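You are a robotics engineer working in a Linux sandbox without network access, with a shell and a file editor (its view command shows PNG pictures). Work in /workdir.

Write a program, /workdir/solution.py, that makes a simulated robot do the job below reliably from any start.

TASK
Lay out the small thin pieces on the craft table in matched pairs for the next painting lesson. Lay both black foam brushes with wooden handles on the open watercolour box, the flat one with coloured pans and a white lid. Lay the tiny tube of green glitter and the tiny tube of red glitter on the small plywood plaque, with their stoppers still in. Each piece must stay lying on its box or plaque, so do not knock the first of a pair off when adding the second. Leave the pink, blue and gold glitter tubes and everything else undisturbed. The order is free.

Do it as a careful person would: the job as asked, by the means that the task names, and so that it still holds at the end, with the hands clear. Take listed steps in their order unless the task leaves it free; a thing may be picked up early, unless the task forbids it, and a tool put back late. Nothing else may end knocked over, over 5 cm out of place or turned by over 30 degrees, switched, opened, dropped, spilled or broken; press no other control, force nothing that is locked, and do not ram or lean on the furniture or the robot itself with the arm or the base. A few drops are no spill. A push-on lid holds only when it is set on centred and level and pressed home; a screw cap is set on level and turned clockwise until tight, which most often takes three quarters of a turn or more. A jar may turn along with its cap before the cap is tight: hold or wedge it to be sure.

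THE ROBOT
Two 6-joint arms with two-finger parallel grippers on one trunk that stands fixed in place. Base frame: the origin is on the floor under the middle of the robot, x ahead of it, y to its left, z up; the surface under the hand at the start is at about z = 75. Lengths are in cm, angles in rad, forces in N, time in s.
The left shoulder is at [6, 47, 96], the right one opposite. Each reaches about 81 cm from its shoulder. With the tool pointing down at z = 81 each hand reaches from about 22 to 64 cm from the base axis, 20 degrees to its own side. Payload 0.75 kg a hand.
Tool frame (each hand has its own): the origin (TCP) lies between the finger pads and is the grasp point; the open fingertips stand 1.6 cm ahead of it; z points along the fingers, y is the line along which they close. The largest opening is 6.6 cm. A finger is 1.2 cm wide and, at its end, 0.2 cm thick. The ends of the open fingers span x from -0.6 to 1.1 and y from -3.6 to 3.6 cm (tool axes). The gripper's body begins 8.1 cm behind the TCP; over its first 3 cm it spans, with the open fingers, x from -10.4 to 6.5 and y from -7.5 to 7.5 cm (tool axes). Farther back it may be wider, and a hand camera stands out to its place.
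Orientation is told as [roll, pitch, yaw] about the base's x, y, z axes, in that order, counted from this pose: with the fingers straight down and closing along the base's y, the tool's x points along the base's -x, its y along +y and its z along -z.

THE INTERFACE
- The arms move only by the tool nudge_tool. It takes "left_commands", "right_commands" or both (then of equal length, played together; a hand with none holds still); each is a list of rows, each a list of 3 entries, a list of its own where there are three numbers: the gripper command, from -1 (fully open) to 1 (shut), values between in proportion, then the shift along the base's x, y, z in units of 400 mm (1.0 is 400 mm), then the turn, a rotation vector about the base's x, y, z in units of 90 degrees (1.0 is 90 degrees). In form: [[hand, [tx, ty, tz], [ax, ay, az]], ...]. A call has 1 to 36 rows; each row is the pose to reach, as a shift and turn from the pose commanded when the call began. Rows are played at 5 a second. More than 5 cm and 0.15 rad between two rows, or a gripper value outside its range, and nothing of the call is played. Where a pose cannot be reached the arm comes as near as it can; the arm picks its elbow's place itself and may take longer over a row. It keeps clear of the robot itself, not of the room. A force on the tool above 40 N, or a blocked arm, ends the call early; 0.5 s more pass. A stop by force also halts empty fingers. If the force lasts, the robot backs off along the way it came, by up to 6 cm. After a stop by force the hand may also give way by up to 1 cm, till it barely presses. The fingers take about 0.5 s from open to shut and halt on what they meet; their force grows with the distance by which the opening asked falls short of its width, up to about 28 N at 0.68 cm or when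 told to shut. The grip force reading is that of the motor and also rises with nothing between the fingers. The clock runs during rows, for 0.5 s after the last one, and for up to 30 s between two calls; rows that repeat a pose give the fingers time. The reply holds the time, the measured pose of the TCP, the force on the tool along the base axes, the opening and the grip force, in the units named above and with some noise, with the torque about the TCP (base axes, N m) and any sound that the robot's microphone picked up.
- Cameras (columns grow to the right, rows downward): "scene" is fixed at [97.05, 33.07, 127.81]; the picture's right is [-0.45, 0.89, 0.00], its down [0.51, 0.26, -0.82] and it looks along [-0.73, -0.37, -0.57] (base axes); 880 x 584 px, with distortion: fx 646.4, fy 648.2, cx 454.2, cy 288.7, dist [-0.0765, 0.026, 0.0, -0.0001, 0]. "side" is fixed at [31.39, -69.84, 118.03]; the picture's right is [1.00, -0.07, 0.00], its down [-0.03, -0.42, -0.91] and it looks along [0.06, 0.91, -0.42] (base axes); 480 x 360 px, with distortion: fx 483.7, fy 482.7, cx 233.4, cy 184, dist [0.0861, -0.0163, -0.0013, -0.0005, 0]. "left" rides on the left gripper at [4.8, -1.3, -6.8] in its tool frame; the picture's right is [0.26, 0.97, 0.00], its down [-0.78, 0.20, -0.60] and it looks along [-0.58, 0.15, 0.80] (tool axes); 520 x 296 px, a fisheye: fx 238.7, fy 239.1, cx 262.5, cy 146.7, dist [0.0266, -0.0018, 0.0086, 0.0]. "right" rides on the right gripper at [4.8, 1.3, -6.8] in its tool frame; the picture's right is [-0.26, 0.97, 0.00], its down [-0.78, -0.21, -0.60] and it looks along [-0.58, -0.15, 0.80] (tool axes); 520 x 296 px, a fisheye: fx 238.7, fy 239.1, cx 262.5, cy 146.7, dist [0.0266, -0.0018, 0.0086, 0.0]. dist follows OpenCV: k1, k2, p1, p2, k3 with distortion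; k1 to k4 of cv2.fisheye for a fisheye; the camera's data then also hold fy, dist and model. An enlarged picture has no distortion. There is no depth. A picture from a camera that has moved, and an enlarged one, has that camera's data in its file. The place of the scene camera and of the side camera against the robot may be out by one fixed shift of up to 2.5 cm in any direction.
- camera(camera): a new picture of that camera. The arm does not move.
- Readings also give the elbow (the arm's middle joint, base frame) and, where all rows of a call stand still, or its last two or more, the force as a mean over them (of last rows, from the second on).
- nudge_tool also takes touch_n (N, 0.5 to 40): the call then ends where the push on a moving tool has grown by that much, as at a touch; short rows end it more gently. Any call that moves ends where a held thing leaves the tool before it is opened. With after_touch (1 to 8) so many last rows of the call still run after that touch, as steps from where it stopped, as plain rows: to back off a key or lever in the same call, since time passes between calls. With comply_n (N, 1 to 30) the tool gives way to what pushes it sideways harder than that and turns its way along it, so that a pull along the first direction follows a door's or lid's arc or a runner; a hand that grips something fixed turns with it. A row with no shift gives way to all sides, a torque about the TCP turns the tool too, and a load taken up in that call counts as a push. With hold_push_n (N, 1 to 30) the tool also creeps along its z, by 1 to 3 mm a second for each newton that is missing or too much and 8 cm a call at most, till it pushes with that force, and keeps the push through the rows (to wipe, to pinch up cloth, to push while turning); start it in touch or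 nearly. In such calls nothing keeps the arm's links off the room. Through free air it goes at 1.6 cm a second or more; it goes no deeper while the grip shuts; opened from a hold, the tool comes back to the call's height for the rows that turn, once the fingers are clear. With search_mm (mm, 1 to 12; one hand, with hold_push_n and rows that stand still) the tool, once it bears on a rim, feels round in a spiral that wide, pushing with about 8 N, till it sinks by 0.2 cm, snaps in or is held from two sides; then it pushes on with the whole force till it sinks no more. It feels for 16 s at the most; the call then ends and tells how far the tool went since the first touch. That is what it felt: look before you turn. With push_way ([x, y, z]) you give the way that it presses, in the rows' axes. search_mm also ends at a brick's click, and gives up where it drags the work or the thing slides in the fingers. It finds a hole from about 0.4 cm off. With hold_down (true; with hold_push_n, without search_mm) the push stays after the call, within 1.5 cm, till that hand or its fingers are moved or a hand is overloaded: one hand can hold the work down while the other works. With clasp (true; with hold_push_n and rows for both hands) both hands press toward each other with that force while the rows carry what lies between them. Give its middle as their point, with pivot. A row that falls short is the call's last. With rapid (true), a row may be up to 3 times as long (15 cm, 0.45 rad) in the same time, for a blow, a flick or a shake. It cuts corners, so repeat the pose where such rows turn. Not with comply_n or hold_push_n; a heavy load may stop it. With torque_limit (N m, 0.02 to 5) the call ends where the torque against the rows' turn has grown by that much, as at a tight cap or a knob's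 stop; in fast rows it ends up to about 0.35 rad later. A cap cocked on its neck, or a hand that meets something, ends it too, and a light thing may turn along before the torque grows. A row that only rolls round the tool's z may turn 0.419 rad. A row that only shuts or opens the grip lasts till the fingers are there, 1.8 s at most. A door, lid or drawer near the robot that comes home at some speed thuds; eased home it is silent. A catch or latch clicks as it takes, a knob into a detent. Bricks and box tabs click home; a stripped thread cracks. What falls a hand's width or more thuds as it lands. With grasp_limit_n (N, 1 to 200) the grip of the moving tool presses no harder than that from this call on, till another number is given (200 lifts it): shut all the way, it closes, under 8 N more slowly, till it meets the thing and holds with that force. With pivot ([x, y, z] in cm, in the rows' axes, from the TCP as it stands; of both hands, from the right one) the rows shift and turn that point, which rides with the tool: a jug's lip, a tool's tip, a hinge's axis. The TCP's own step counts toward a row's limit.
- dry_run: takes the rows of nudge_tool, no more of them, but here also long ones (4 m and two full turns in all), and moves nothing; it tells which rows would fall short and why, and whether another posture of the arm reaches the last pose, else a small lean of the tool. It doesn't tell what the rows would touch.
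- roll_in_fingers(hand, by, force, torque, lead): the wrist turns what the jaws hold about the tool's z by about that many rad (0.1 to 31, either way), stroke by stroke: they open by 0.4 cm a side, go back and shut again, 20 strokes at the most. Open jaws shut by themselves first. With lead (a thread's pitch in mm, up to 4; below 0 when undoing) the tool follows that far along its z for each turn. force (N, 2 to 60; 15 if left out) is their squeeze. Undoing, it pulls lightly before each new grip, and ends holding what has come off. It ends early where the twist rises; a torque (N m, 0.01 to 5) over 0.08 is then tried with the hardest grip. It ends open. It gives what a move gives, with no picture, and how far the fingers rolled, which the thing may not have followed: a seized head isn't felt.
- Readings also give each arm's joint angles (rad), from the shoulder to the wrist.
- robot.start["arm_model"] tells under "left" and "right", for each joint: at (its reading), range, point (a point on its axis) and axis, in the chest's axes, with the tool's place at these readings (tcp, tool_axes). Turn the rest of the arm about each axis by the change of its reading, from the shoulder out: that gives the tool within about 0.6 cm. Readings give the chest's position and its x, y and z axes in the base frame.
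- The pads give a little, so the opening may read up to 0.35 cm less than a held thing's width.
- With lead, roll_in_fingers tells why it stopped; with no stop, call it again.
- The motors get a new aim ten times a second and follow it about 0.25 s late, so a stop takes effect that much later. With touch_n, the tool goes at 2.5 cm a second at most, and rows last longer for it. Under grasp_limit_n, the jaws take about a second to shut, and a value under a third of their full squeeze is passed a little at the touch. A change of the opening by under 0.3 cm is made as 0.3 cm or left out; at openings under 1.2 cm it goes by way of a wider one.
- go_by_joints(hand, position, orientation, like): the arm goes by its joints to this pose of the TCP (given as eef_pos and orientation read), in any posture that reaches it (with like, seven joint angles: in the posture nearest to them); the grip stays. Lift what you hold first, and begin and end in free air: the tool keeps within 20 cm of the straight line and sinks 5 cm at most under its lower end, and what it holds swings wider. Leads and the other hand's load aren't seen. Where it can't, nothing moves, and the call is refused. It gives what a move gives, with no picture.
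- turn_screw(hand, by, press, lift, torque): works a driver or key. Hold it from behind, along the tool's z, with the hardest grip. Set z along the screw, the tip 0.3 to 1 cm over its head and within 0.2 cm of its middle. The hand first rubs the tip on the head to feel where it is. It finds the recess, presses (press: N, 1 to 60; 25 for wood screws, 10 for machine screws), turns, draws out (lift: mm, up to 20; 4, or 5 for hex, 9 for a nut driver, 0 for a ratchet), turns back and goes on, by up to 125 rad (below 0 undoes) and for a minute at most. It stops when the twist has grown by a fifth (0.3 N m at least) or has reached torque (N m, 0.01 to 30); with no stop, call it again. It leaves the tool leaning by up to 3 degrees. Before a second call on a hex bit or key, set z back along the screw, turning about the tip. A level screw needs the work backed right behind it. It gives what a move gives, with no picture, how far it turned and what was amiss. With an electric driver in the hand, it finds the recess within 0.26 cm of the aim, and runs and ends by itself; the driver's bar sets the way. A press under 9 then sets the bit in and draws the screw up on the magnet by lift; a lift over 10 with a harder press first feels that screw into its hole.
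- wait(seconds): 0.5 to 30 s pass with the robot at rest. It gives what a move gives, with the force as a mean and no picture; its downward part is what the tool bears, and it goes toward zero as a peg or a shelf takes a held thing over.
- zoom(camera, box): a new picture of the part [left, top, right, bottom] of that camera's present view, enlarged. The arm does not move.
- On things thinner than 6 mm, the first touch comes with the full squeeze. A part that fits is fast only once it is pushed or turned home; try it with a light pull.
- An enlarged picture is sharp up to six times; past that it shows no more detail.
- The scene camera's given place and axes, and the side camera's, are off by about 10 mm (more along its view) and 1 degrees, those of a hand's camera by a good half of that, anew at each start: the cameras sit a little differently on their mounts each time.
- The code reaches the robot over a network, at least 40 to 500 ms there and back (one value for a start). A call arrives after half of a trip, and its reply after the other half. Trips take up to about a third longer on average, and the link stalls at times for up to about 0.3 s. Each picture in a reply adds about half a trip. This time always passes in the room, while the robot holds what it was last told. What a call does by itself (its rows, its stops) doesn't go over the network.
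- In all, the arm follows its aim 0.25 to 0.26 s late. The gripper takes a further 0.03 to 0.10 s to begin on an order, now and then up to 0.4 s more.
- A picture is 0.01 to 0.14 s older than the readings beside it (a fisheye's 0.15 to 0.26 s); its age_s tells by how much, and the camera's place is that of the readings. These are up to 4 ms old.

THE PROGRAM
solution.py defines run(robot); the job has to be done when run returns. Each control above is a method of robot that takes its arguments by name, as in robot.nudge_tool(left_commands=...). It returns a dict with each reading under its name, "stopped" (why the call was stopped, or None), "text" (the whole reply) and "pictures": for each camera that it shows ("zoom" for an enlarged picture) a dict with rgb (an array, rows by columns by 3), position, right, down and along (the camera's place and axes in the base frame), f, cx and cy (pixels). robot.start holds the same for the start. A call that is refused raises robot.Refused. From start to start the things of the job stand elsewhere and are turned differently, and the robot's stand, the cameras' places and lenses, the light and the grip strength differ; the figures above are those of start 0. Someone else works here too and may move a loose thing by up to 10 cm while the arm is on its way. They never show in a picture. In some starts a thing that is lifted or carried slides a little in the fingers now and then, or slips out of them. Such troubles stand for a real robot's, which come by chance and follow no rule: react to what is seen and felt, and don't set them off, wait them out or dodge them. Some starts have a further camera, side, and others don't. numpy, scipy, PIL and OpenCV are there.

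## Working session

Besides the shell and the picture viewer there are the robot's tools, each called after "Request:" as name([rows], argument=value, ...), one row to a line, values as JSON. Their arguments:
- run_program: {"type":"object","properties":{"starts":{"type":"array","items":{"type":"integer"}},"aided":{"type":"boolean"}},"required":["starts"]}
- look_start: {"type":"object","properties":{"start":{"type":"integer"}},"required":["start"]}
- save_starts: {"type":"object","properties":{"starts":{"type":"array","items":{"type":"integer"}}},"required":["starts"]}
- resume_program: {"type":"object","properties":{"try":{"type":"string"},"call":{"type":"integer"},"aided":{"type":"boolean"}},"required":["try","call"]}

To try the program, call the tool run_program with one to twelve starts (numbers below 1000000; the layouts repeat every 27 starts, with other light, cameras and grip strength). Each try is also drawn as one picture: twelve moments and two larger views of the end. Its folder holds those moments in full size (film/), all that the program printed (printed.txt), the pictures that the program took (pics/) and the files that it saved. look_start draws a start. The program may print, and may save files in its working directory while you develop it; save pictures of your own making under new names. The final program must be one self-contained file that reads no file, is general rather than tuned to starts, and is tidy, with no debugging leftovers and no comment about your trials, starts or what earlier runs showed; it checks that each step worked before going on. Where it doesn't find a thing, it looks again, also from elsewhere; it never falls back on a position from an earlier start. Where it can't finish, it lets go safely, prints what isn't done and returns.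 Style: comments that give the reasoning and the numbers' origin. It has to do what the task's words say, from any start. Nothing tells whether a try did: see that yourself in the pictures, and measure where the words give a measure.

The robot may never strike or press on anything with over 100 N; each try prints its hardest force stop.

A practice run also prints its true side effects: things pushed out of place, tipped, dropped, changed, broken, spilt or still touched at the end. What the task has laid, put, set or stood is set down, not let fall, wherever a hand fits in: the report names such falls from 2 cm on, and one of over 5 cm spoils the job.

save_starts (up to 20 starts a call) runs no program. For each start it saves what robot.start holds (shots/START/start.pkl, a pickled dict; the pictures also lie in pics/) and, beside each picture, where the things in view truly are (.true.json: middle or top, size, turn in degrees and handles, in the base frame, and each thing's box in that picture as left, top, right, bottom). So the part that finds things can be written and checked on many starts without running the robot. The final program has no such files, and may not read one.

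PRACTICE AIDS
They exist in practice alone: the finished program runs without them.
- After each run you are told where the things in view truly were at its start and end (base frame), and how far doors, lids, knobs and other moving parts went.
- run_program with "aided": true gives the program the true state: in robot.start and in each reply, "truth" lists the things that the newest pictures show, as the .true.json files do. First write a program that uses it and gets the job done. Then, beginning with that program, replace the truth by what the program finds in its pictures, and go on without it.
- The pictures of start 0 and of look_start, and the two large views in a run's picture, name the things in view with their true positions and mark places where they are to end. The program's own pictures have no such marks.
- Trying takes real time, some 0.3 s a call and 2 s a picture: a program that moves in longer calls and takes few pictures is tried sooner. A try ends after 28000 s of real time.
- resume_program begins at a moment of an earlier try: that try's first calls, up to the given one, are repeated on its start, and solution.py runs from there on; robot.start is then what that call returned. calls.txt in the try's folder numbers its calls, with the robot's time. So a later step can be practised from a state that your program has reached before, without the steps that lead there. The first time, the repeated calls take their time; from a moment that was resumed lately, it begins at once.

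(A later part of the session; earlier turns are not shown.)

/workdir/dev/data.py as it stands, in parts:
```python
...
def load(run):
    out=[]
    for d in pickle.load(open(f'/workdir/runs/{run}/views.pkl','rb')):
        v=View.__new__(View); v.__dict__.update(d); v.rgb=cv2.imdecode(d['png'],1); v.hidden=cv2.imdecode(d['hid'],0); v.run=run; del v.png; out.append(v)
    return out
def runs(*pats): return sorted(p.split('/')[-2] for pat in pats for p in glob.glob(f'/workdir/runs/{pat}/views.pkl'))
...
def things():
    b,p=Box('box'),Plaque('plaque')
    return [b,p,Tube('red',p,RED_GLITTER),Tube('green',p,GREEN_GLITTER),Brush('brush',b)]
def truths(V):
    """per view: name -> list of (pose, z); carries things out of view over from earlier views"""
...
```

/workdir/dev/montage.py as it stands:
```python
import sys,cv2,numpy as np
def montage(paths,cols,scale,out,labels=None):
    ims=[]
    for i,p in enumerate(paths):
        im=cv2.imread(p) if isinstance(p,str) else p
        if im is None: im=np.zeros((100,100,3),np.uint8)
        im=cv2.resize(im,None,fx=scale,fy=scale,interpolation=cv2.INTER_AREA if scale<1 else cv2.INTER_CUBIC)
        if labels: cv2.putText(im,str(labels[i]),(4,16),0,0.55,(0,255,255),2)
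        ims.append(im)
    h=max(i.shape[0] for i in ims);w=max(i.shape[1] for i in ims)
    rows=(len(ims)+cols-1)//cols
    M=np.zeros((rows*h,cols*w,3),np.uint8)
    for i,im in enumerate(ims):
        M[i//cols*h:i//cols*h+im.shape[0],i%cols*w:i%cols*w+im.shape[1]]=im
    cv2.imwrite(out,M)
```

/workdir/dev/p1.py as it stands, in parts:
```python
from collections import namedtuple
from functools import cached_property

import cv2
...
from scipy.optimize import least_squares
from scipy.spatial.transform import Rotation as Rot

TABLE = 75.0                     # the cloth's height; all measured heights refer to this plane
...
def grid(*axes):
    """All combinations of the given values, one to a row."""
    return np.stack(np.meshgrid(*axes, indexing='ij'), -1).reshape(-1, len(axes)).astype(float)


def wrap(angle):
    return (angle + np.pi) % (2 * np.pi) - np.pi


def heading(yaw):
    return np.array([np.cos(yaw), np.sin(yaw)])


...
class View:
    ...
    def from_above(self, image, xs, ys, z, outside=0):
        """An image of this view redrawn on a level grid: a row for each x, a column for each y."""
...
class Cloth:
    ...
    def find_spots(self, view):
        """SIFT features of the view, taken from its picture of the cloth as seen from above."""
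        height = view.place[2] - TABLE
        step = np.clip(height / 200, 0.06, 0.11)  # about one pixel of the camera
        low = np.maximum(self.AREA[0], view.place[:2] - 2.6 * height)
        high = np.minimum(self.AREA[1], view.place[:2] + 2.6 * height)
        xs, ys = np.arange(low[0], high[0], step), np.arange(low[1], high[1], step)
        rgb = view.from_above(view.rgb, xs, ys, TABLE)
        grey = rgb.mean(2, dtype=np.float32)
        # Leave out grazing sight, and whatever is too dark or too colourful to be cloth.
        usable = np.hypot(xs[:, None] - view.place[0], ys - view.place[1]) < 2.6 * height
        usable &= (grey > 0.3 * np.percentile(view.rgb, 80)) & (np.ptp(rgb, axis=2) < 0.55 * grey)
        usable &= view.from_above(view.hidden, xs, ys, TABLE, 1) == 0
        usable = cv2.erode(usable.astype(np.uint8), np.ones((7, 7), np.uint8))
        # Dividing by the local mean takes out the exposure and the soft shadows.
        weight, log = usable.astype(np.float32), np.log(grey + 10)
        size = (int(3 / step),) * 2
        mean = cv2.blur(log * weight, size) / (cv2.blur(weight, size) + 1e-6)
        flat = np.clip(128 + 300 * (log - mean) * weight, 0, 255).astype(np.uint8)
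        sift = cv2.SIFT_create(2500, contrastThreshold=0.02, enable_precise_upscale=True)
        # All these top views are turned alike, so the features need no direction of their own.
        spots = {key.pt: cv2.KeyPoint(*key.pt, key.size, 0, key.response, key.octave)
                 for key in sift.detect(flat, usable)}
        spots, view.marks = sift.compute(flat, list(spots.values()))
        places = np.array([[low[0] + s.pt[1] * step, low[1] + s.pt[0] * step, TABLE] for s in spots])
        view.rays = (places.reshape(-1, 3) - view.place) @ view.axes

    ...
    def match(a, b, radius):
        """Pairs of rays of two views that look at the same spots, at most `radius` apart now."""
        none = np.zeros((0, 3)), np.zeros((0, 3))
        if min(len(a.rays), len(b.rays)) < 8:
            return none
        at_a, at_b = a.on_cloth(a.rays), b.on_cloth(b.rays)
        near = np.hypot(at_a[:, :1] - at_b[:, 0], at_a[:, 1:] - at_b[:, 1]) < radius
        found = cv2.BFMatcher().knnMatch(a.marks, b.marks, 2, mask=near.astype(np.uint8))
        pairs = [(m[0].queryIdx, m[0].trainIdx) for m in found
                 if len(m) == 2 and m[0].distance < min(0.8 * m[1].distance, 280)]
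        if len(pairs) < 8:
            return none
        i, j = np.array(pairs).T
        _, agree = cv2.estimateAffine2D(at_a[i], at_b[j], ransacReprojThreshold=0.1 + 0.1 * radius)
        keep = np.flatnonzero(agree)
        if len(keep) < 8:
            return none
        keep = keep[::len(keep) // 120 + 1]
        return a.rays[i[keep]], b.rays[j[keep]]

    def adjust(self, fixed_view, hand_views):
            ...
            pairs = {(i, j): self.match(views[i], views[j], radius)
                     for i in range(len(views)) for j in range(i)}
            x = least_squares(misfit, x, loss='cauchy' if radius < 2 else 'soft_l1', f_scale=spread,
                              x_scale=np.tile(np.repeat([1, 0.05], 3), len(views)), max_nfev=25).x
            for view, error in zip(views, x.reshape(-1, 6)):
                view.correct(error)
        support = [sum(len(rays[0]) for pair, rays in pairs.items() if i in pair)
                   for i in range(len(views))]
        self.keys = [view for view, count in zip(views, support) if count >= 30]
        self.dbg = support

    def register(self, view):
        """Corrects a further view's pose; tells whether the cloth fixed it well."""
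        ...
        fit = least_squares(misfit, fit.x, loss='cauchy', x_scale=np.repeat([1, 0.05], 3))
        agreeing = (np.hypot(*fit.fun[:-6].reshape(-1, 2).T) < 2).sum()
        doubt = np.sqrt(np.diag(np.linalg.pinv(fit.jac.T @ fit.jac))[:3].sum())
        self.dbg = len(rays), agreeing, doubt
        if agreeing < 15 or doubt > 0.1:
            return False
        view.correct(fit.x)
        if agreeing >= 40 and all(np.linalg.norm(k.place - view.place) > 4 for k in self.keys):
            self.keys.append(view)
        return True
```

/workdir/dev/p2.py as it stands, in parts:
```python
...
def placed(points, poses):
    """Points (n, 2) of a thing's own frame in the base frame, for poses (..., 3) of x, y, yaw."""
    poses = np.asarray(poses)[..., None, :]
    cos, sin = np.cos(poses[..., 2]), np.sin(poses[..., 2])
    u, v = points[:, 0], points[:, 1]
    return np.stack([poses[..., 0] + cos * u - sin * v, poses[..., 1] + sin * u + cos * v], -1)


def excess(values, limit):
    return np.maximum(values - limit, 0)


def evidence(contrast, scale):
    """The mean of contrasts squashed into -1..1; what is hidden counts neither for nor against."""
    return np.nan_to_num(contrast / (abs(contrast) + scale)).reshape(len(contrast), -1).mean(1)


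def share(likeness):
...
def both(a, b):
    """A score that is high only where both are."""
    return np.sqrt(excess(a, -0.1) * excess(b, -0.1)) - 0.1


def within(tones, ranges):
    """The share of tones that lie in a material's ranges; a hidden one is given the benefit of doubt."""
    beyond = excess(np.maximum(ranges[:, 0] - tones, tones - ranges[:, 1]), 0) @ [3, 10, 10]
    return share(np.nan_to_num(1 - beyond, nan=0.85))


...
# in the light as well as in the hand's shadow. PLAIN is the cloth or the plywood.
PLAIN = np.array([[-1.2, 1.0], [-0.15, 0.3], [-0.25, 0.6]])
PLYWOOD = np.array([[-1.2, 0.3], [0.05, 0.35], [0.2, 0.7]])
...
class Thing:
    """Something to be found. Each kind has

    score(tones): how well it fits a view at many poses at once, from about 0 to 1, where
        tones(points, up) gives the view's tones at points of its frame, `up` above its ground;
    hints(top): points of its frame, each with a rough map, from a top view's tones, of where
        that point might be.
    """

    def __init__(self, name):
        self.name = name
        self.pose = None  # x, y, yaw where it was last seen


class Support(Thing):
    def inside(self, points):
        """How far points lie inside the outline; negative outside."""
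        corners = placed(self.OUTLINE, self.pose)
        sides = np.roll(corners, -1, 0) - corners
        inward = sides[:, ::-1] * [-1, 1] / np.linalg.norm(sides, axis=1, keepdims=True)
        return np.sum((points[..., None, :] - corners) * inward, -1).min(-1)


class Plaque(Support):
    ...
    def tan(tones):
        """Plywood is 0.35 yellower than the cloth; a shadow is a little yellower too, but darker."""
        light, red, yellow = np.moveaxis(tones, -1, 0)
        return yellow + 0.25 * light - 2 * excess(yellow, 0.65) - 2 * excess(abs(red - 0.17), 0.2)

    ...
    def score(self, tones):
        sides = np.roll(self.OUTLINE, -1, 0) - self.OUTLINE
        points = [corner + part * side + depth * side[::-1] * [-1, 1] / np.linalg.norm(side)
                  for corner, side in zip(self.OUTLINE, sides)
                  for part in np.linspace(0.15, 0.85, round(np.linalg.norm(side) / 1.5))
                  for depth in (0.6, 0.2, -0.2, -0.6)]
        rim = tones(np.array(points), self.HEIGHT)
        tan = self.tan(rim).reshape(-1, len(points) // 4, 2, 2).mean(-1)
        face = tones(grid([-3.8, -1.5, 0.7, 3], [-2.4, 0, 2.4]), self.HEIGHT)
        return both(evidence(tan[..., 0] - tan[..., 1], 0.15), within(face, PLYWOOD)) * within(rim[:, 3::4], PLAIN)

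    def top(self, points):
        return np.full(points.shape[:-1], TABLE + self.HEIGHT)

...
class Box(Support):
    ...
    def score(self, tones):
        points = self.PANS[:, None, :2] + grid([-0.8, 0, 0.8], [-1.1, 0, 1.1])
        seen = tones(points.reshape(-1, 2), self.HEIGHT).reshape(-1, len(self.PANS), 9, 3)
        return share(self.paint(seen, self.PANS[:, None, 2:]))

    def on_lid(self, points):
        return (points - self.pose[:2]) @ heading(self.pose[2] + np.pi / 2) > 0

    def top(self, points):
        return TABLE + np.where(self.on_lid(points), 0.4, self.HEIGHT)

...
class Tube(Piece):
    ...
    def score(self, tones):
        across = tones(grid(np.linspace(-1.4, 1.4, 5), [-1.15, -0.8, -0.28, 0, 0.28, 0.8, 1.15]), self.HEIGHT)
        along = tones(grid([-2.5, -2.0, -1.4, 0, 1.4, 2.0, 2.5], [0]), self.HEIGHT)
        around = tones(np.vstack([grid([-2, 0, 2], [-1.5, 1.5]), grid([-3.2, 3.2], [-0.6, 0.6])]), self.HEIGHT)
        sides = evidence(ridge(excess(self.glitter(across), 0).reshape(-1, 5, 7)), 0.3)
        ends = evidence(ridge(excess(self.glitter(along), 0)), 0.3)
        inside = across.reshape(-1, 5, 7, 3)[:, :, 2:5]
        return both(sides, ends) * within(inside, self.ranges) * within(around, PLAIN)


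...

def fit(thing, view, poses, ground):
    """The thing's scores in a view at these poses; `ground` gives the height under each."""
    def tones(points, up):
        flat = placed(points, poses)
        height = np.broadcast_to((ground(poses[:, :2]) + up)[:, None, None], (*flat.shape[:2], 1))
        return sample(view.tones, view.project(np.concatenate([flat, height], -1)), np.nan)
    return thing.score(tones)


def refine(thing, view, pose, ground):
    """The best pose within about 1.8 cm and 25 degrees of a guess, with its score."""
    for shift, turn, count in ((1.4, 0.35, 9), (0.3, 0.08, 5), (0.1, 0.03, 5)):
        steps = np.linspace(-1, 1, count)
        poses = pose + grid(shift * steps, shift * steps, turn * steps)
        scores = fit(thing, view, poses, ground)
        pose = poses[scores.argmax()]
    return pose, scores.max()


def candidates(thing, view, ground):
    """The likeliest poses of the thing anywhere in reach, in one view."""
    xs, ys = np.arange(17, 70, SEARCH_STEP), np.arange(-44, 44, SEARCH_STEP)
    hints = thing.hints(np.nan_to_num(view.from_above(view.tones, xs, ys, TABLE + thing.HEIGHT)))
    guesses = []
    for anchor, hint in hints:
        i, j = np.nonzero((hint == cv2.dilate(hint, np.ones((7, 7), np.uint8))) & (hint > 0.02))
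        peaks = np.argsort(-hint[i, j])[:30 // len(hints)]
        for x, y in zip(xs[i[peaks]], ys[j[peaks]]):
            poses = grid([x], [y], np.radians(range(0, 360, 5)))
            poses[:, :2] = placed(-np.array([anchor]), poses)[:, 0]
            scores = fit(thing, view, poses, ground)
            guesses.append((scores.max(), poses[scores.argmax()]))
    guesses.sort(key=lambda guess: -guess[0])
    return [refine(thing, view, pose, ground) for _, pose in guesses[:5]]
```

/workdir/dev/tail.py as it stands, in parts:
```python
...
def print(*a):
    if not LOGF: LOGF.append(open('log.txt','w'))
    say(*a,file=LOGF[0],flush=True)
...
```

View /workdir/view/m.png

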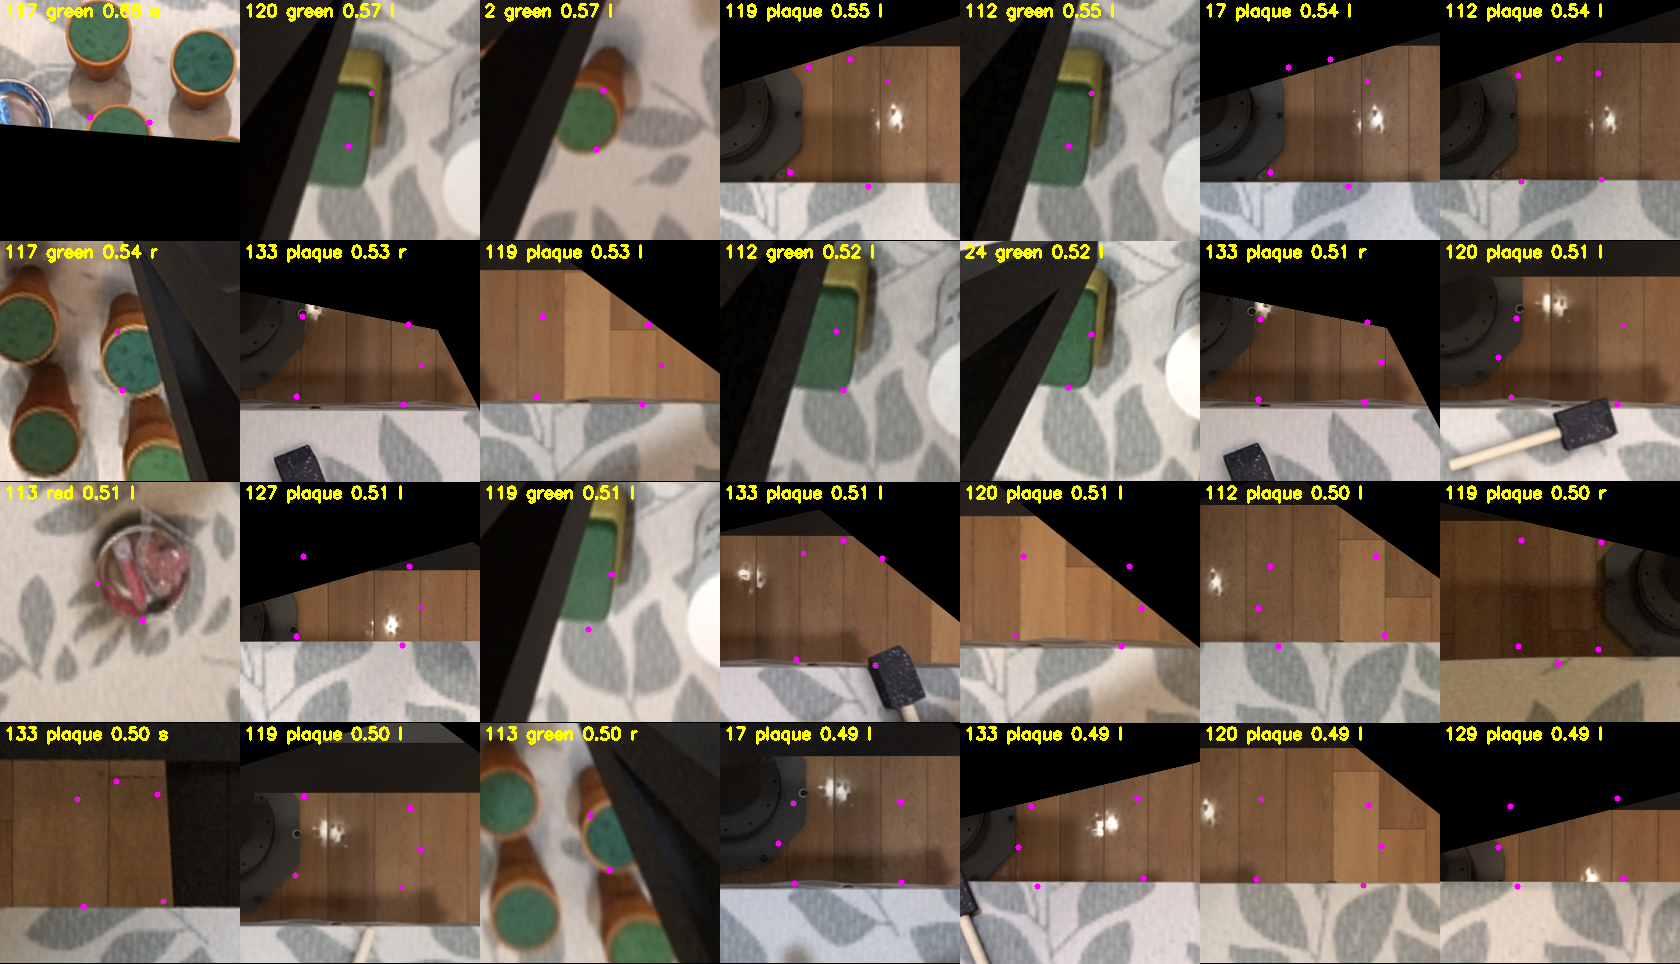

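```bash
cd /workdir/dev; python - <<'E'
s=open('p2.py').read()
s=s.replace('''PLAIN = np.array(''','''CLOTH = np.array([[-1.2, 1.0], [-0.15, 0.17], [-0.25, 0.3]])
PLAIN = np.array(''')
s=s.replace("within(rim[:, 3::4], PLAIN)","within(rim[:, 3::4], CLOTH)")
a=s.index('def refine('); b=s.index('def candidates(')
s=s[:a]+'''def refine(thing, view, pose, ground, rough=True):
    """The best score and pose near a guess: within 1.8 cm and 25 degrees of a rough one."""
    for shift, turn, count in ((1.4, 0.35, 9), (0.3, 0.08, 5), (0.1, 0.03, 5))[not rough:]:
        steps = np.linspace(-1, 1, count)
        poses = pose + grid(shift * steps, shift * steps, turn * steps)
        scores = fit(thing, view, poses, ground)
        pose = poses[scores.argmax()]
    return Sight(scores.max(), pose)


'''+s[b:]
s=s.replace('''            guesses.append((scores.max(), poses[scores.argmax()]))
    guesses.sort(key=lambda guess: -guess[0])
    return [refine(thing, view, pose, ground) for _, pose in guesses[:5]]
''','''            guesses.append(Sight(scores.max(), poses[scores.argmax()]))
    return [refine(thing, view, guess.pose, ground) for guess in best_first(guesses)[:5]]


def search(thing, views, ground):
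    """Sights of the thing anywhere, each scored by the mean of the two views that show it best.

    What only looks like the thing from one side, or is not at its height, fails in the other.
    """
    sights = []
    for view in views:
        for score, pose in candidates(thing, view, ground):
            if score > 0.3:
                first, second = best_first(refine(thing, other, pose, ground, False) for other in views)[:2]
                sights.append(Sight((first.score + second.score) / 2, first.pose))
    return best_first(sights)
''')
s=s.replace('''def fit(thing''','''Sight = namedtuple('Sight', 'score pose')


def best_first(sights):
    return sorted(sights, key=lambda sight: -sight.score)


def fit(thing''')
open('p2.py','w').write(s)
E
cat > t11.py <<'E'
from data import *
import sys
R=runs(*sys.argv[1:]); flat=lambda p:np.full(p.shape[:-1],TABLE)
for r in R:
    V=load(r); TR=truths(V); t0=time.time(); line=f'{r[4:]:9}'
    for th in things():
        tr=TR[6][th.name]; S=search(th,V[:7],flat)
        best=[max([s for s,q in S if np.linalg.norm(q[:2]-p[:2])<1.5]+[0]) for p,z in tr]
        f=[(s,q) for s,q in S if min(np.linalg.norm(q[:2]-p[:2]) for p,z in tr)>2.5]+[(0,np.zeros(3))]
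        line+=f' | {th.name} '+' '.join(f'{int(100*b):2d}' for b in best)+f' f{int(100*f[0][0]):2d} {f[0][1][0]:3.0f},{f[0][1][1]:3.0f}'
    print(line,round(time.time()-t0,1))
E
cat > t12.py <<'E'
from data import *
import sys
R=runs(*sys.argv[1:]); rng=np.random.default_rng(0); S={}; BAD=[]
def crop(v,th,q,z,half=9):
    xs,ys=np.arange(q[0]-half,q[0]+half,.075),np.arange(q[1]-half,q[1]+half,.075)
    im=np.ascontiguousarray(v.from_above(v.rgb,xs,ys,z+th.HEIGHT)[...,::-1])
    P=placed(th.OUTLINE if hasattr(th,'OUTLINE') else th.ENDS,q); P=((P-[xs[0],ys[0]])/.075)[:,::-1]
    for p in P: cv2.circle(im,tuple(int(x) for x in p),3,(255,0,255),-1)
    return im
for r in R:
    V=load(r); TR=truths(V); TH=things(); flat=lambda p:np.full(p.shape[:-1],TABLE); k=0
    off={}
    for i,(v,tr) in enumerate(zip(V,TR)):
        k=k+1 if i and (V[i-1].tag==v.tag) else 0
        if v.tag=='cal': continue
        for th in TH:
            for p,z in tr[th.name]:
                sup=isinstance(th,Support); gz=TABLE if sup else z-.6
                if gz>76.7: continue
                if v.side!='scene':
                    d=np.linalg.norm(v.hand[:2]-p[:2])
                    if v.tag=='fetch' and (sup or d>3.5 or k>2) or v.tag=='lay' and (not sup or d>8 or k>0) or v.tag=='retire' and d>(8 if sup else 3.5): continue
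                g=lambda q:np.full(q.shape[:-1],gz)
                s,q=refine(th,v,p+rng.uniform(-1,1,3)*[.5,.5,.15],g)
                key=(th.name if sup or th.name=='brush' else 'tube')+(' on' if gz>75.3 else '')+' '+v.tag+(str(k) if v.tag=='fetch' else '')+' '+('scene' if v.side=='scene' else 'hand')
                e=q-p; e[2]=wrap(2*e[2])/2
                S.setdefault(key,[]).append([s,np.linalg.norm(e[:2]),abs(np.degrees(e[2]))])
                if s<.4 and not(v.tag=='lay' and not sup): BAD.append((s,f'{r[9:]} {i} {th.name} {s:.2f}',crop(v,th,q,gz)))
                if v.tag in('fetch','retire','lay') and v.side!='scene':
                    for t in range(3):
                        q=p+[*(rng.uniform(5,10)*heading(rng.uniform(0,7))),0]; s,q=refine(th,v,q,flat)
                        if min(np.linalg.norm(q[:2]-p[:2]) for p,z in tr[th.name])>2.5: S.setdefault('FALSE '+th.name,[]).append([s,0,0])
        v.__dict__.pop('tones',None)
for k in sorted(S):
    A=np.array(S[k]); ok=A[:,0]>.35; print(f'{k:26}',f'{len(A):3}','score',np.percentile(A[:,0],[0,5,25,50,95,100]),'' if 'FALSE' in k or not ok.any() else f'err {np.percentile(A[ok,1],[50,95,100])} yaw {np.percentile(A[ok,2],[50,95,100])}')
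BAD=BAD[::len(BAD)//35+1]
if BAD: montage([f[2] for f in BAD],7,1,'/workdir/view/m.png',[f[1] for f in BAD])
E
python t11.py '008*' '009*' & python t12.py '008*' '009*' > o.txt; wait; cat o.txt
```

```text
start17   | box 88 f 0   0,  0 | plaque 74 f40  42,-30 | red 77 f24  72,-42 | green 76 f26  50, -5 | brush 67 73 f17  24, 27 3.9
start2    | box 98 f 0   0,  0 | plaque 79 f44  43,-35 | red 75 f41  50,  7 | green 77 f40  47,  2 | brush 74 73 f25  19, 22 4.0
start24   | box 98 f 0   0,  0 | plaque 81 f43  23,-44 | red 76 f33  66, 12 | green 76 f31  43,  5 | brush 71 74 f27  19, 16 4.4
start111  | box 94 f 0   0,  0 | plaque 78 f42  28,-34 | red 76 f40  70, 16 | green 76 f32  48,  1 | brush 72 69 f 0   0,  0 3.5
start112  | box 94 f 0   0,  0 | plaque 80 f44  43,-31 | red 77 f19  59, 39 | green 76 f27  60, 22 | brush 72 72 f 0   0,  0 2.9
start113  | box 97 f 0   0,  0 | plaque 79 f46  29,-34 | red 76 f41  70, 16 | green 75 f43  50,  3 | brush 73 71 f23  66,-35 3.0
start117  | box 98 f 0   0,  0 | plaque 70 f45  29,-38 | red 76 f34  71, 12 | green 78 f37  47,  7 | brush 60 70 f 0   0,  0 3.0
start119  | box 88 f 0   0,  0 | plaque 72 f42  44,-35 | red 75 f22  71,-42 | green 72 f33  52,  2 | brush 69 69 f19  70,-36 3.1
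start120  | box 87 f 0   0,  0 | plaque 73 f44  38,-32 | red 73 f23  53, -6 | green 75 f31  51, -4 | brush 72 69 f 0   0,  0 3.5
start127  | box 94 f 0   0,  0 | plaque 77 f46  29,-39 | red 76 f34  70, 12 | green 77 f31  49,  0 | brush 72 72 f 0   0,  0 4.3
start129  | box 97 f 0   0,  0 | plaque 81 f42  28,-44 | red 75 f40  71,  6 | green 78 f25  51, -7 | brush 74 73 f19  70,-41 3.9
start133  | box 83 f 0   0,  0 | plaque 75 f45  33,-34 | red 76 f39  62,  8 | green 74 f41  60,  2 | brush 71 75 f33  73,-32 3.8
FALSE box                  144 score [0.   0.   0.01 0.03 0.12 0.22] 
FALSE brush                339 score [0.   0.   0.02 0.05 0.13 0.34] 
FALSE green                162 score [0.   0.   0.   0.   0.01 0.02] 
FALSE plaque               144 score [0.06 0.1  0.2  0.24 0.37 0.43] 
FALSE red                  156 score [0.   0.   0.   0.   0.01 0.03] 
box lay hand                24 score [0.11 0.12 0.23 0.31 0.56 0.64] err [0.26 0.69 0.81] yaw [0.34 1.92 2.18]
box lay scene               48 score [0.32 0.38 0.53 0.93 0.99 0.99] err [0.33 0.88 0.97] yaw [0.4  1.28 2.29]
box retire hand             24 score [0.23 0.3  0.4  0.5  0.62 0.78] err [0.37 0.87 0.92] yaw [0.3  1.17 1.55]
box survey scene            66 score [0.33 0.46 0.69 0.98 0.99 0.99] err [0.34 0.94 1.02] yaw [0.42 1.09 3.77]
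brush fetch0 hand           30 score [0.42 0.53 0.65 0.71 0.75 0.76] err [0.31 0.78 1.58] yaw [0.72 1.91 3.68]
brush fetch1 hand           25 score [0.41 0.46 0.56 0.61 0.74 0.76] err [0.32 0.89 0.92] yaw [1.04 2.02 6.17]
brush fetch2 hand           25 score [0.29 0.37 0.46 0.55 0.74 0.75] err [0.45 0.88 1.18] yaw [ 1.05  3.03 13.42]
brush lay scene             60 score [0.02 0.43 0.67 0.71 0.74 0.75] err [0.39 0.84 0.91] yaw [0.91 1.99 5.41]
brush on lay scene          12 score [0.19 0.27 0.41 0.56 0.83 0.85] err [0.4  0.94 1.06] yaw [1.59 3.54 3.99]
brush on retire hand        33 score [0.31 0.32 0.41 0.59 0.8  0.81] err [0.51 1.06 1.12] yaw [1.92 3.21 3.48]
brush on survey scene       40 score [0.59 0.65 0.72 0.76 0.85 0.85] err [0.41 1.01 1.04] yaw [0.87 3.36 3.75]
brush retire hand            1 score [0.22 0.22 0.22 0.22 0.22 0.22] 
brush survey scene          92 score [0.46 0.59 0.69 0.71 0.74 0.75] err [0.35 0.84 0.92] yaw [0.93 1.77 5.44]
plaque lay hand             24 score [0.44 0.46 0.48 0.51 0.67 0.68] err [0.41 0.78 0.81] yaw [2.57 5.62 9.62]
plaque lay scene            48 score [0.06 0.26 0.62 0.68 0.77 0.81] err [0.35 0.93 2.18] yaw [ 2.03  8.72 29.34]
plaque retire hand          24 score [0.46 0.47 0.52 0.57 0.73 0.76] err [0.4  0.71 0.84] yaw [2.52 6.36 7.72]
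plaque survey scene         66 score [0.32 0.39 0.68 0.75 0.81 0.82] err [0.41 0.74 1.03] yaw [ 1.18  9.2  16.87]
tube fetch0 hand            24 score [0.02 0.2  0.43 0.66 0.76 0.78] err [0.35 0.48 0.5 ] yaw [ 3.73 10.3  16.49]
tube fetch1 hand            24 score [0.29 0.36 0.61 0.68 0.73 0.75] err [0.35 0.49 0.54] yaw [2.55 6.69 7.22]
tube fetch2 hand            24 score [0.3  0.39 0.55 0.62 0.67 0.68] err [0.38 0.6  0.61] yaw [ 2.18 13.54 16.47]
tube lay scene              25 score [0.   0.   0.   0.02 0.72 0.76] err [0.48 0.96 1.12] yaw [ 5.49 20.67 31.05]
tube on lay scene           63 score [0.   0.   0.52 0.69 0.76 0.78] err [0.56 1.31 1.33] yaw [ 3.27  8.79 17.55]
tube on retire hand         34 score [0.   0.02 0.05 0.28 0.75 0.77] err [0.37 0.78 1.03] yaw [2.06 5.34 5.64]
tube on survey scene        96 score [0.   0.12 0.64 0.69 0.77 0.78] err [0.51 1.12 1.34] yaw [ 3.41 10.2  12.28]
tube survey scene           36 score [0.61 0.63 0.67 0.7  0.76 0.77] err [0.39 0.7  0.76] yaw [3.6  7.75 9.06]
```

View /workdir/view/m.png

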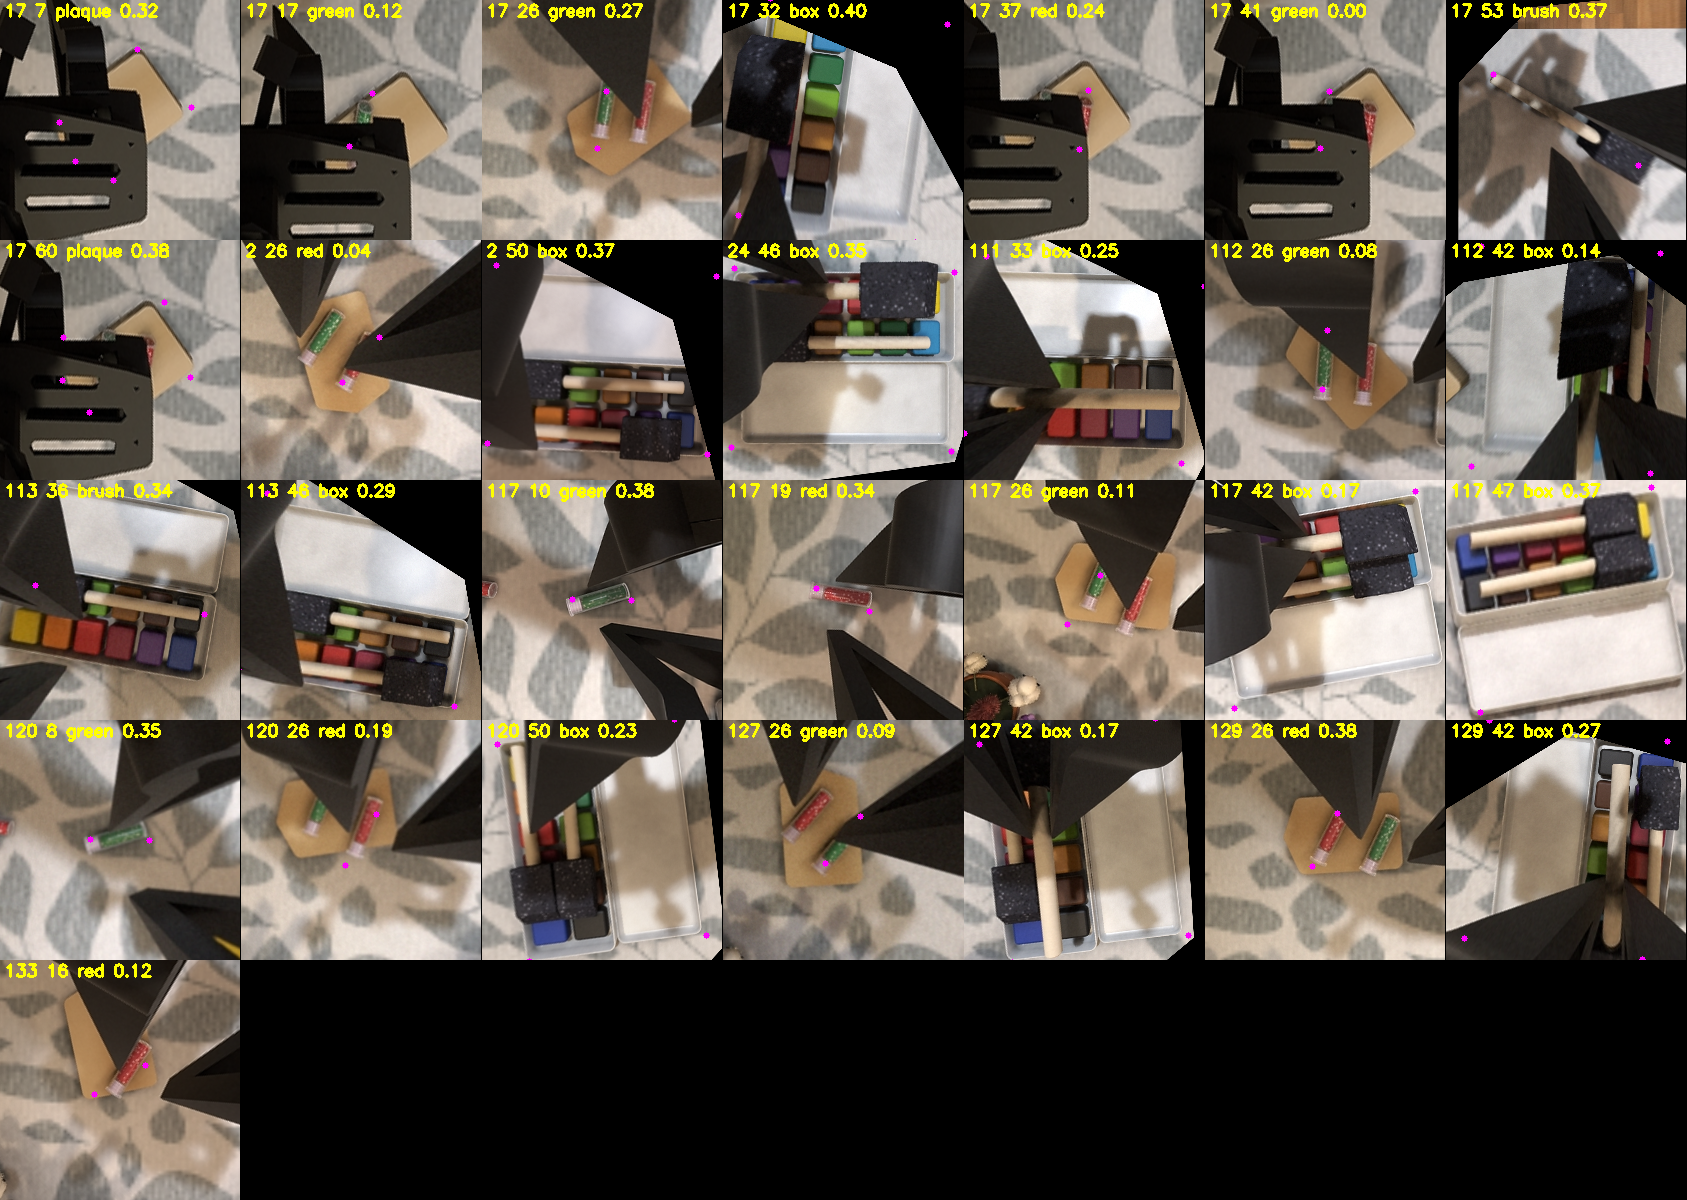

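```bash
cd /workdir/dev; cp p4.py p4_old.py; python - <<'E'
s=open('p1.py').read()
s=s.replace('''from collections import namedtuple
''','''from collections import namedtuple
from copy import copy
''').replace('''from scipy.spatial.transform''','''from scipy.spatial.distance import cdist
from scipy.spatial.transform''')
s=s.replace('''        near = np.hypot(at_a[:, :1] - at_b[:, 0], at_a[:, 1:] - at_b[:, 1]) < radius
''','''        near = cdist(at_a, at_b) < radius
''')
s=s.replace('''        # Dividing by the local mean takes''','''        if not usable.any():
            view.rays = np.zeros((0, 3))
            return
        part = np.ix_(usable.any(1), usable.any(0))
        xs, ys, grey, usable = xs[part[0].ravel()], ys[part[1].ravel()], grey[part], usable[part]
        # Dividing by the local mean takes''')
s=s.replace('''        places = np.array([[low[0] + s.pt[1] * step, low[1] + s.pt[0] * step, TABLE] for s in spots])''','''        places = np.array([[xs[0] + s.pt[1] * step, ys[0] + s.pt[0] * step, TABLE] for s in spots])''')
s=s.replace('''        part = np.ix_(usable.any(1), usable.any(0))
        xs, ys, grey, usable = xs[part[0].ravel()], ys[part[1].ravel()], grey[part], usable[part]
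''','''        left, top, width, depth = cv2.boundingRect(usable)
        part = np.s_[top:top + depth, left:left + width]
        xs, ys, grey, usable = xs[part[0]], ys[part[1]], grey[part], usable[part]
''')
s=s.replace("self.keys = [view for view, count in zip(views, support) if count >= 30]","self.keys = [copy(view) for view, count in zip(views, support) if count >= 30]")
s=s.replace("        self.dbg = support\n","        self.dbg = support\n        return len(self.keys) == len(views)\n")
s=s.replace("self.keys.append(view)","self.keys.append(copy(view))")
open('p1.py','w').write(s)

s=open('p2.py').read()
s=s.replace('''def evidence(contrast, scale):
    """The mean of contrasts squashed into -1..1; what is hidden counts neither for nor against."""
    return np.nan_to_num(contrast / (abs(contrast) + scale)).reshape(len(contrast), -1).mean(1)
''','''def evidence(contrast, scale):
    """The mean of contrasts squashed into -1..1. Up to a third may be hidden at no loss."""
    votes = (contrast / (abs(contrast) + scale)).reshape(len(contrast), -1)
    return np.nansum(votes, 1) / np.maximum(np.isfinite(votes).sum(1), votes.shape[1] * 2 / 3)
''')
s=s.replace('''        return both(evidence(tan[..., 0] - tan[..., 1], 0.15), within(face, PLYWOOD)) * within(rim[:, 3::4], CLOTH)
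''','''        # The edge of a printed leaf or of a shadow makes a step of up to 0.08.
        edges = evidence(excess(tan[..., 0] - tan[..., 1], 0.08), 0.07)
        return edges * within(face, PLYWOOD) * within(rim[:, 3::4], CLOTH)
''')
s=s.replace('''        self.pose = None  # x, y, yaw where it was last seen
''','''        self.pose = None  # x, y, yaw where it was last seen
        self.under = []   # what it may lie on besides the table

    def ground(self, points):
        """The height of what it would lie on at these points."""
        height = np.full(points.shape[:-1], TABLE)
        for support in self.under:
            if support.pose is not None:
                height = np.where(support.inside(points) > 0, support.top(points), height)
        return height
''')
s=s.replace('''def fit(thing, view, poses, ground):
    """The thing's scores in a view at these poses; `ground` gives the height under each."""
    def tones(points, up):
        flat = placed(points, poses)
        height = np.broadcast_to((ground(poses[:, :2]) + up)[:, None, None], (*flat.shape[:2], 1))
''','''def fit(thing, view, poses):
    """The thing's scores in a view at these poses."""
    level = thing.ground(poses[:, :2]) + thing.HEIGHT

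    def tones(points):
        flat = placed(points, poses)
        height = np.broadcast_to(level[:, None, None], (*flat.shape[:2], 1))
''')
s=s.replace(", self.HEIGHT)\n",")\n").replace(", self.HEIGHT).reshape",").reshape")
s=s.replace("np.where(self.on_lid(points), 0.4)","np.where(self.on_lid(points), 0.4, self.HEIGHT)")
s=s.replace("tones(points, up) gives the view's tones at points of its frame, `up` above its ground;","tones(points) gives the view's tones at points of its frame, HEIGHT above its ground;")
s=s.replace(", ground, rough",", rough").replace(", ground, False",", False").replace(", ground)",")")
open('p2.py','w').write(s)
for f in ('t11.py','t12.py'):
    s=open(f).read()
    s=s.replace("V[:7],flat)","V[:7])").replace("g=lambda q:np.full(q.shape[:-1],gz)","th.ground=lambda q:np.full(q.shape[:-1],gz)").replace("[.5,.5,.15],g)","[.5,.5,.15])").replace("s,q=refine(th,v,q,flat)","th.ground=flat; s,q=refine(th,v,q)")
    open(f,'w').write(s)
E
grep -n "HEIGHT" p2.py | head -30; python t11.py '008*' '009*' & python t12.py '008*' '009*' > o.txt; wait; cat o.txt
```

```text
70:        tones(points) gives the view's tones at points of its frame, HEIGHT above its ground;
100:    HEIGHT = 0.6
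129:        return np.full(points.shape[:-1], TABLE + self.HEIGHT)
138:    HEIGHT = 1.45
166:        return TABLE + np.where(self.on_lid(points), 0.4, self.HEIGHT)
173:    HEIGHT = 0.6  # of a lying piece's axis above its ground: all are 1.2 cm thick
265:    level = thing.ground(poses[:, :2]) + thing.HEIGHT
287:    hints = thing.hints(np.nan_to_num(view.from_above(view.tones, xs, ys, TABLE + thing.HEIGHT)))
start17   | box 88 f 0   0,  0 | plaque 65 f24  22, 32 | red 77 f24  72,-42 | green 76 f27  59, 23 | brush 71 73 f17  24, 27 2.8
start2    | box 98 f 0   0,  0 | plaque 70 f 0   0,  0 | red 75 f41  50,  7 | green 77 f40  47,  2 | brush 74 74 f25  19, 22 3.0
start24   | box 98 f 0   0,  0 | plaque 74 f 0   0,  0 | red 76 f33  66, 12 | green 76 f31  43,  5 | brush 71 74 f27  19, 16 3.1
start111  | box 94 f 0   0,  0 | plaque 71 f21  19, 44 | red 76 f40  70, 16 | green 76 f32  48,  1 | brush 72 69 f 0   0,  0 3.2
start112  | box 94 f 0   0,  0 | plaque 72 f17  25,-14 | red 77 f19  59, 39 | green 76 f29  59, 22 | brush 73 73 f16  67, 38 3.3
start113  | box 97 f 0   0,  0 | plaque 70 f16  19,  5 | red 76 f41  70, 16 | green 75 f43  50,  3 | brush 73 72 f24  66,-35 3.3
start117  | box 98 f 0   0,  0 | plaque 63 f23  19, 33 | red 76 f34  71, 12 | green 78 f37  47,  7 | brush 60 72 f17  66,-26 3.2
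start119  | box 88 f 0   0,  0 | plaque 61 f17  25,-15 | red 75 f25  55, -4 | green 73 f33  52,  2 | brush 74 70 f23  70,-36 3.1
start120  | box 87 f 0   0,  0 | plaque 69 f 0   0,  0 | red 73 f23  53, -6 | green 75 f31  51, -4 | brush 72 69 f 0   0,  0 3.0
start127  | box 94 f 0   0,  0 | plaque 66 f32  19, 34 | red 76 f34  70, 12 | green 77 f30  49,  1 | brush 72 72 f 0   0,  0 3.2
start129  | box 97 f 0   0,  0 | plaque 75 f24  19, 33 | red 75 f40  71,  6 | green 78 f25  51, -7 | brush 74 73 f19  70,-41 3.1
start133  | box 83 f 0   0,  0 | plaque 71 f 0   0,  0 | red 76 f39  62,  8 | green 74 f41  60,  2 | brush 71 75 f37  73,-32 3.1
FALSE box                  144 score [0.   0.   0.01 0.03 0.12 0.22] 
FALSE brush                339 score [0.   0.   0.02 0.05 0.17 0.4 ] 
FALSE green                162 score [0.   0.   0.   0.   0.01 0.03] 
FALSE plaque               144 score [0.   0.01 0.03 0.06 0.17 0.28] 
FALSE red                  156 score [ 0.    0.    0.   -0.    0.01  0.04] 
box lay hand                24 score [0.11 0.12 0.23 0.31 0.56 0.64] err [0.26 0.69 0.81] yaw [0.34 1.92 2.18]
box lay scene               48 score [0.32 0.38 0.53 0.93 0.99 0.99] err [0.33 0.88 0.97] yaw [0.4  1.28 2.29]
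box retire hand             24 score [0.23 0.3  0.4  0.5  0.62 0.78] err [0.37 0.87 0.92] yaw [0.3  1.17 1.55]
box survey scene            66 score [0.33 0.46 0.69 0.98 0.99 0.99] err [0.34 0.94 1.02] yaw [0.42 1.09 3.77]
brush fetch0 hand           30 score [0.52 0.59 0.72 0.73 0.76 0.76] err [0.31 0.75 1.58] yaw [0.65 1.91 3.68]
brush fetch1 hand           25 score [0.5  0.56 0.68 0.71 0.76 0.76] err [0.32 0.88 0.92] yaw [0.82 1.97 6.17]
brush fetch2 hand           25 score [0.35 0.45 0.55 0.65 0.74 0.75] err [0.45 0.88 1.18] yaw [ 1.17  2.99 13.42]
brush lay scene             60 score [0.02 0.43 0.67 0.71 0.74 0.75] err [0.39 0.84 0.91] yaw [0.91 1.99 5.41]
brush on lay scene          12 score [0.19 0.27 0.41 0.56 0.83 0.85] err [0.4  0.94 1.06] yaw [1.59 3.54 3.99]
brush on retire hand        33 score [0.37 0.38 0.54 0.67 0.82 0.83] err [0.46 0.95 1.12] yaw [1.79 3.13 3.48]
brush on survey scene       40 score [0.59 0.65 0.72 0.76 0.85 0.85] err [0.41 1.01 1.04] yaw [0.87 3.36 3.75]
brush retire hand            1 score [0.25 0.25 0.25 0.25 0.25 0.25] 
brush survey scene          92 score [0.46 0.59 0.69 0.71 0.74 0.75] err [0.35 0.84 0.92] yaw [0.93 1.77 5.44]
plaque lay hand             24 score [0.35 0.35 0.39 0.42 0.57 0.72] err [0.38 0.67 0.71] yaw [1.83 7.62 9.62]
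plaque lay scene            48 score [0.01 0.12 0.45 0.56 0.65 0.74] err [0.38 0.7  0.98] yaw [1.33 4.94 9.56]
plaque retire hand          24 score [0.38 0.41 0.47 0.55 0.66 0.74] err [0.42 0.71 0.87] yaw [0.94 4.95 5.48]
plaque survey scene         66 score [0.15 0.23 0.54 0.62 0.74 0.76] err [0.35 0.69 0.75] yaw [0.85 3.94 5.06]
tube fetch0 hand            24 score [0.03 0.24 0.51 0.66 0.76 0.78] err [0.35 0.49 0.53] yaw [ 3.57 13.2  16.06]
tube fetch1 hand            24 score [0.36 0.41 0.65 0.68 0.73 0.75] err [0.35 0.54 0.59] yaw [ 2.43 10.45 15.55]
tube fetch2 hand            24 score [0.36 0.45 0.58 0.63 0.67 0.68] err [0.37 0.57 0.61] yaw [ 2.68 15.37 18.75]
tube lay scene              25 score [0.   0.   0.   0.02 0.72 0.76] err [0.48 0.96 1.12] yaw [ 5.49 20.67 31.05]
tube on lay scene           63 score [0.   0.   0.52 0.69 0.76 0.78] err [0.56 1.31 1.33] yaw [ 3.27  8.79 17.55]
tube on retire hand         34 score [0.   0.03 0.06 0.28 0.75 0.77] err [0.37 0.75 0.9 ] yaw [2.06 4.69 5.24]
tube on survey scene        96 score [0.   0.12 0.64 0.69 0.77 0.78] err [0.51 1.12 1.34] yaw [ 3.41 10.2  12.28]
tube survey scene           36 score [0.61 0.63 0.67 0.7  0.76 0.77] err [0.39 0.7  0.76] yaw [3.6  7.75 9.06]
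```

```bash
cd /workdir/dev; python - <<'E'
s=open('p2.py').read()
a=s.index("    for shift, turn, count in (("); b=s.index("    return Sight(scores.max(), pose)")
s=s[:a]+'''    for shift, turn, count in ((1.4, 0.35, 9), (0.36, 0.12, 7), (0.16, 0.06, 5))[not rough:]:
        steps = np.linspace(-1, 1, count)
        poses = pose + grid(shift * steps, shift * steps, turn * steps)
        scores = fit(thing, view, poses)
        # The score's peak is flat, so its middle is taken rather than its highest point.
        near = np.linalg.norm(poses - poses[scores.argmax()], axis=1) < 0.5
        pose = np.average(poses, 0, near * np.exp((scores - scores.max()) / 0.015))
'''+s[b:]
s=s.replace("[-1.15, -0.8, -0.28, 0, 0.28, 0.8, 1.15]","[-1.05, -0.68, -0.3, 0, 0.3, 0.68, 1.05]")
open('p2.py','w').write(s)
s=open('t12.py').read()
s=s.replace("if s<.4 and not(v.tag=='lay' and not sup): BAD","if (v.tag=='fetch' and v.side!='scene' and (abs(e[2])>.12 or s<.5)): BAD")
s=s.replace("S.setdefault('FALSE '+th.name,[]).append([s,0,0])","S.setdefault('FALSE '+th.name,[]).append([s,0,0]); s>.22 and BAD.append((s,f'F {r[9:]} {i} {th.name} {s:.2f}',crop(v,th,q,TABLE)))")
open('t12.py','w').write(s)
E
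python t12.py '008*' '009*' | grep -v scene
```

```text
FALSE box                  144 score [0.   0.   0.01 0.03 0.11 0.23] 
FALSE brush                339 score [-0.01  0.    0.02  0.05  0.16  0.4 ] 
FALSE green                162 score [0.   0.   0.   0.   0.01 0.02] 
FALSE plaque               144 score [0.   0.   0.03 0.06 0.16 0.28] 
FALSE red                  156 score [0.   0.   0.   0.   0.01 0.04] 
box lay hand                24 score [0.11 0.12 0.23 0.31 0.55 0.64] err [0.27 0.69 0.85] yaw [0.38 1.94 2.49]
box retire hand             24 score [0.23 0.29 0.4  0.49 0.62 0.78] err [0.35 0.88 0.91] yaw [0.25 0.8  1.04]
brush fetch0 hand           30 score [0.51 0.59 0.72 0.73 0.76 0.76] err [0.37 0.77 1.98] yaw [0.22 1.7  3.77]
brush fetch1 hand           25 score [0.5  0.57 0.68 0.71 0.75 0.76] err [0.35 0.78 0.89] yaw [0.53 2.71 3.06]
brush fetch2 hand           25 score [0.35 0.45 0.55 0.65 0.74 0.75] err [0.45 0.87 0.93] yaw [ 0.7   2.08 13.61]
brush on retire hand        33 score [0.37 0.37 0.54 0.67 0.82 0.86] err [0.41 1.03 1.18] yaw [1.   2.42 2.88]
brush retire hand            1 score [0.25 0.25 0.25 0.25 0.25 0.25] 
plaque lay hand             24 score [0.34 0.35 0.39 0.42 0.57 0.71] err [0.38 0.68 0.74] yaw [1.28 4.2  4.44]
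plaque retire hand          24 score [0.38 0.39 0.46 0.55 0.66 0.74] err [0.4  0.72 0.89] yaw [1.13 3.53 5.01]
tube fetch0 hand            24 score [0.03 0.23 0.5  0.66 0.75 0.77] err [0.34 0.5  0.52] yaw [ 3.38 14.23 16.18]
tube fetch1 hand            24 score [0.36 0.39 0.64 0.67 0.72 0.74] err [0.36 0.55 0.67] yaw [ 2.3  11.2  17.21]
tube fetch2 hand            24 score [0.35 0.44 0.58 0.63 0.66 0.68] err [0.34 0.58 0.61] yaw [ 2.47 13.96 18.81]
tube on retire hand         34 score [0.   0.   0.06 0.27 0.75 0.77] err [0.37 0.73 0.92] yaw [0.83 5.21 5.56]
```

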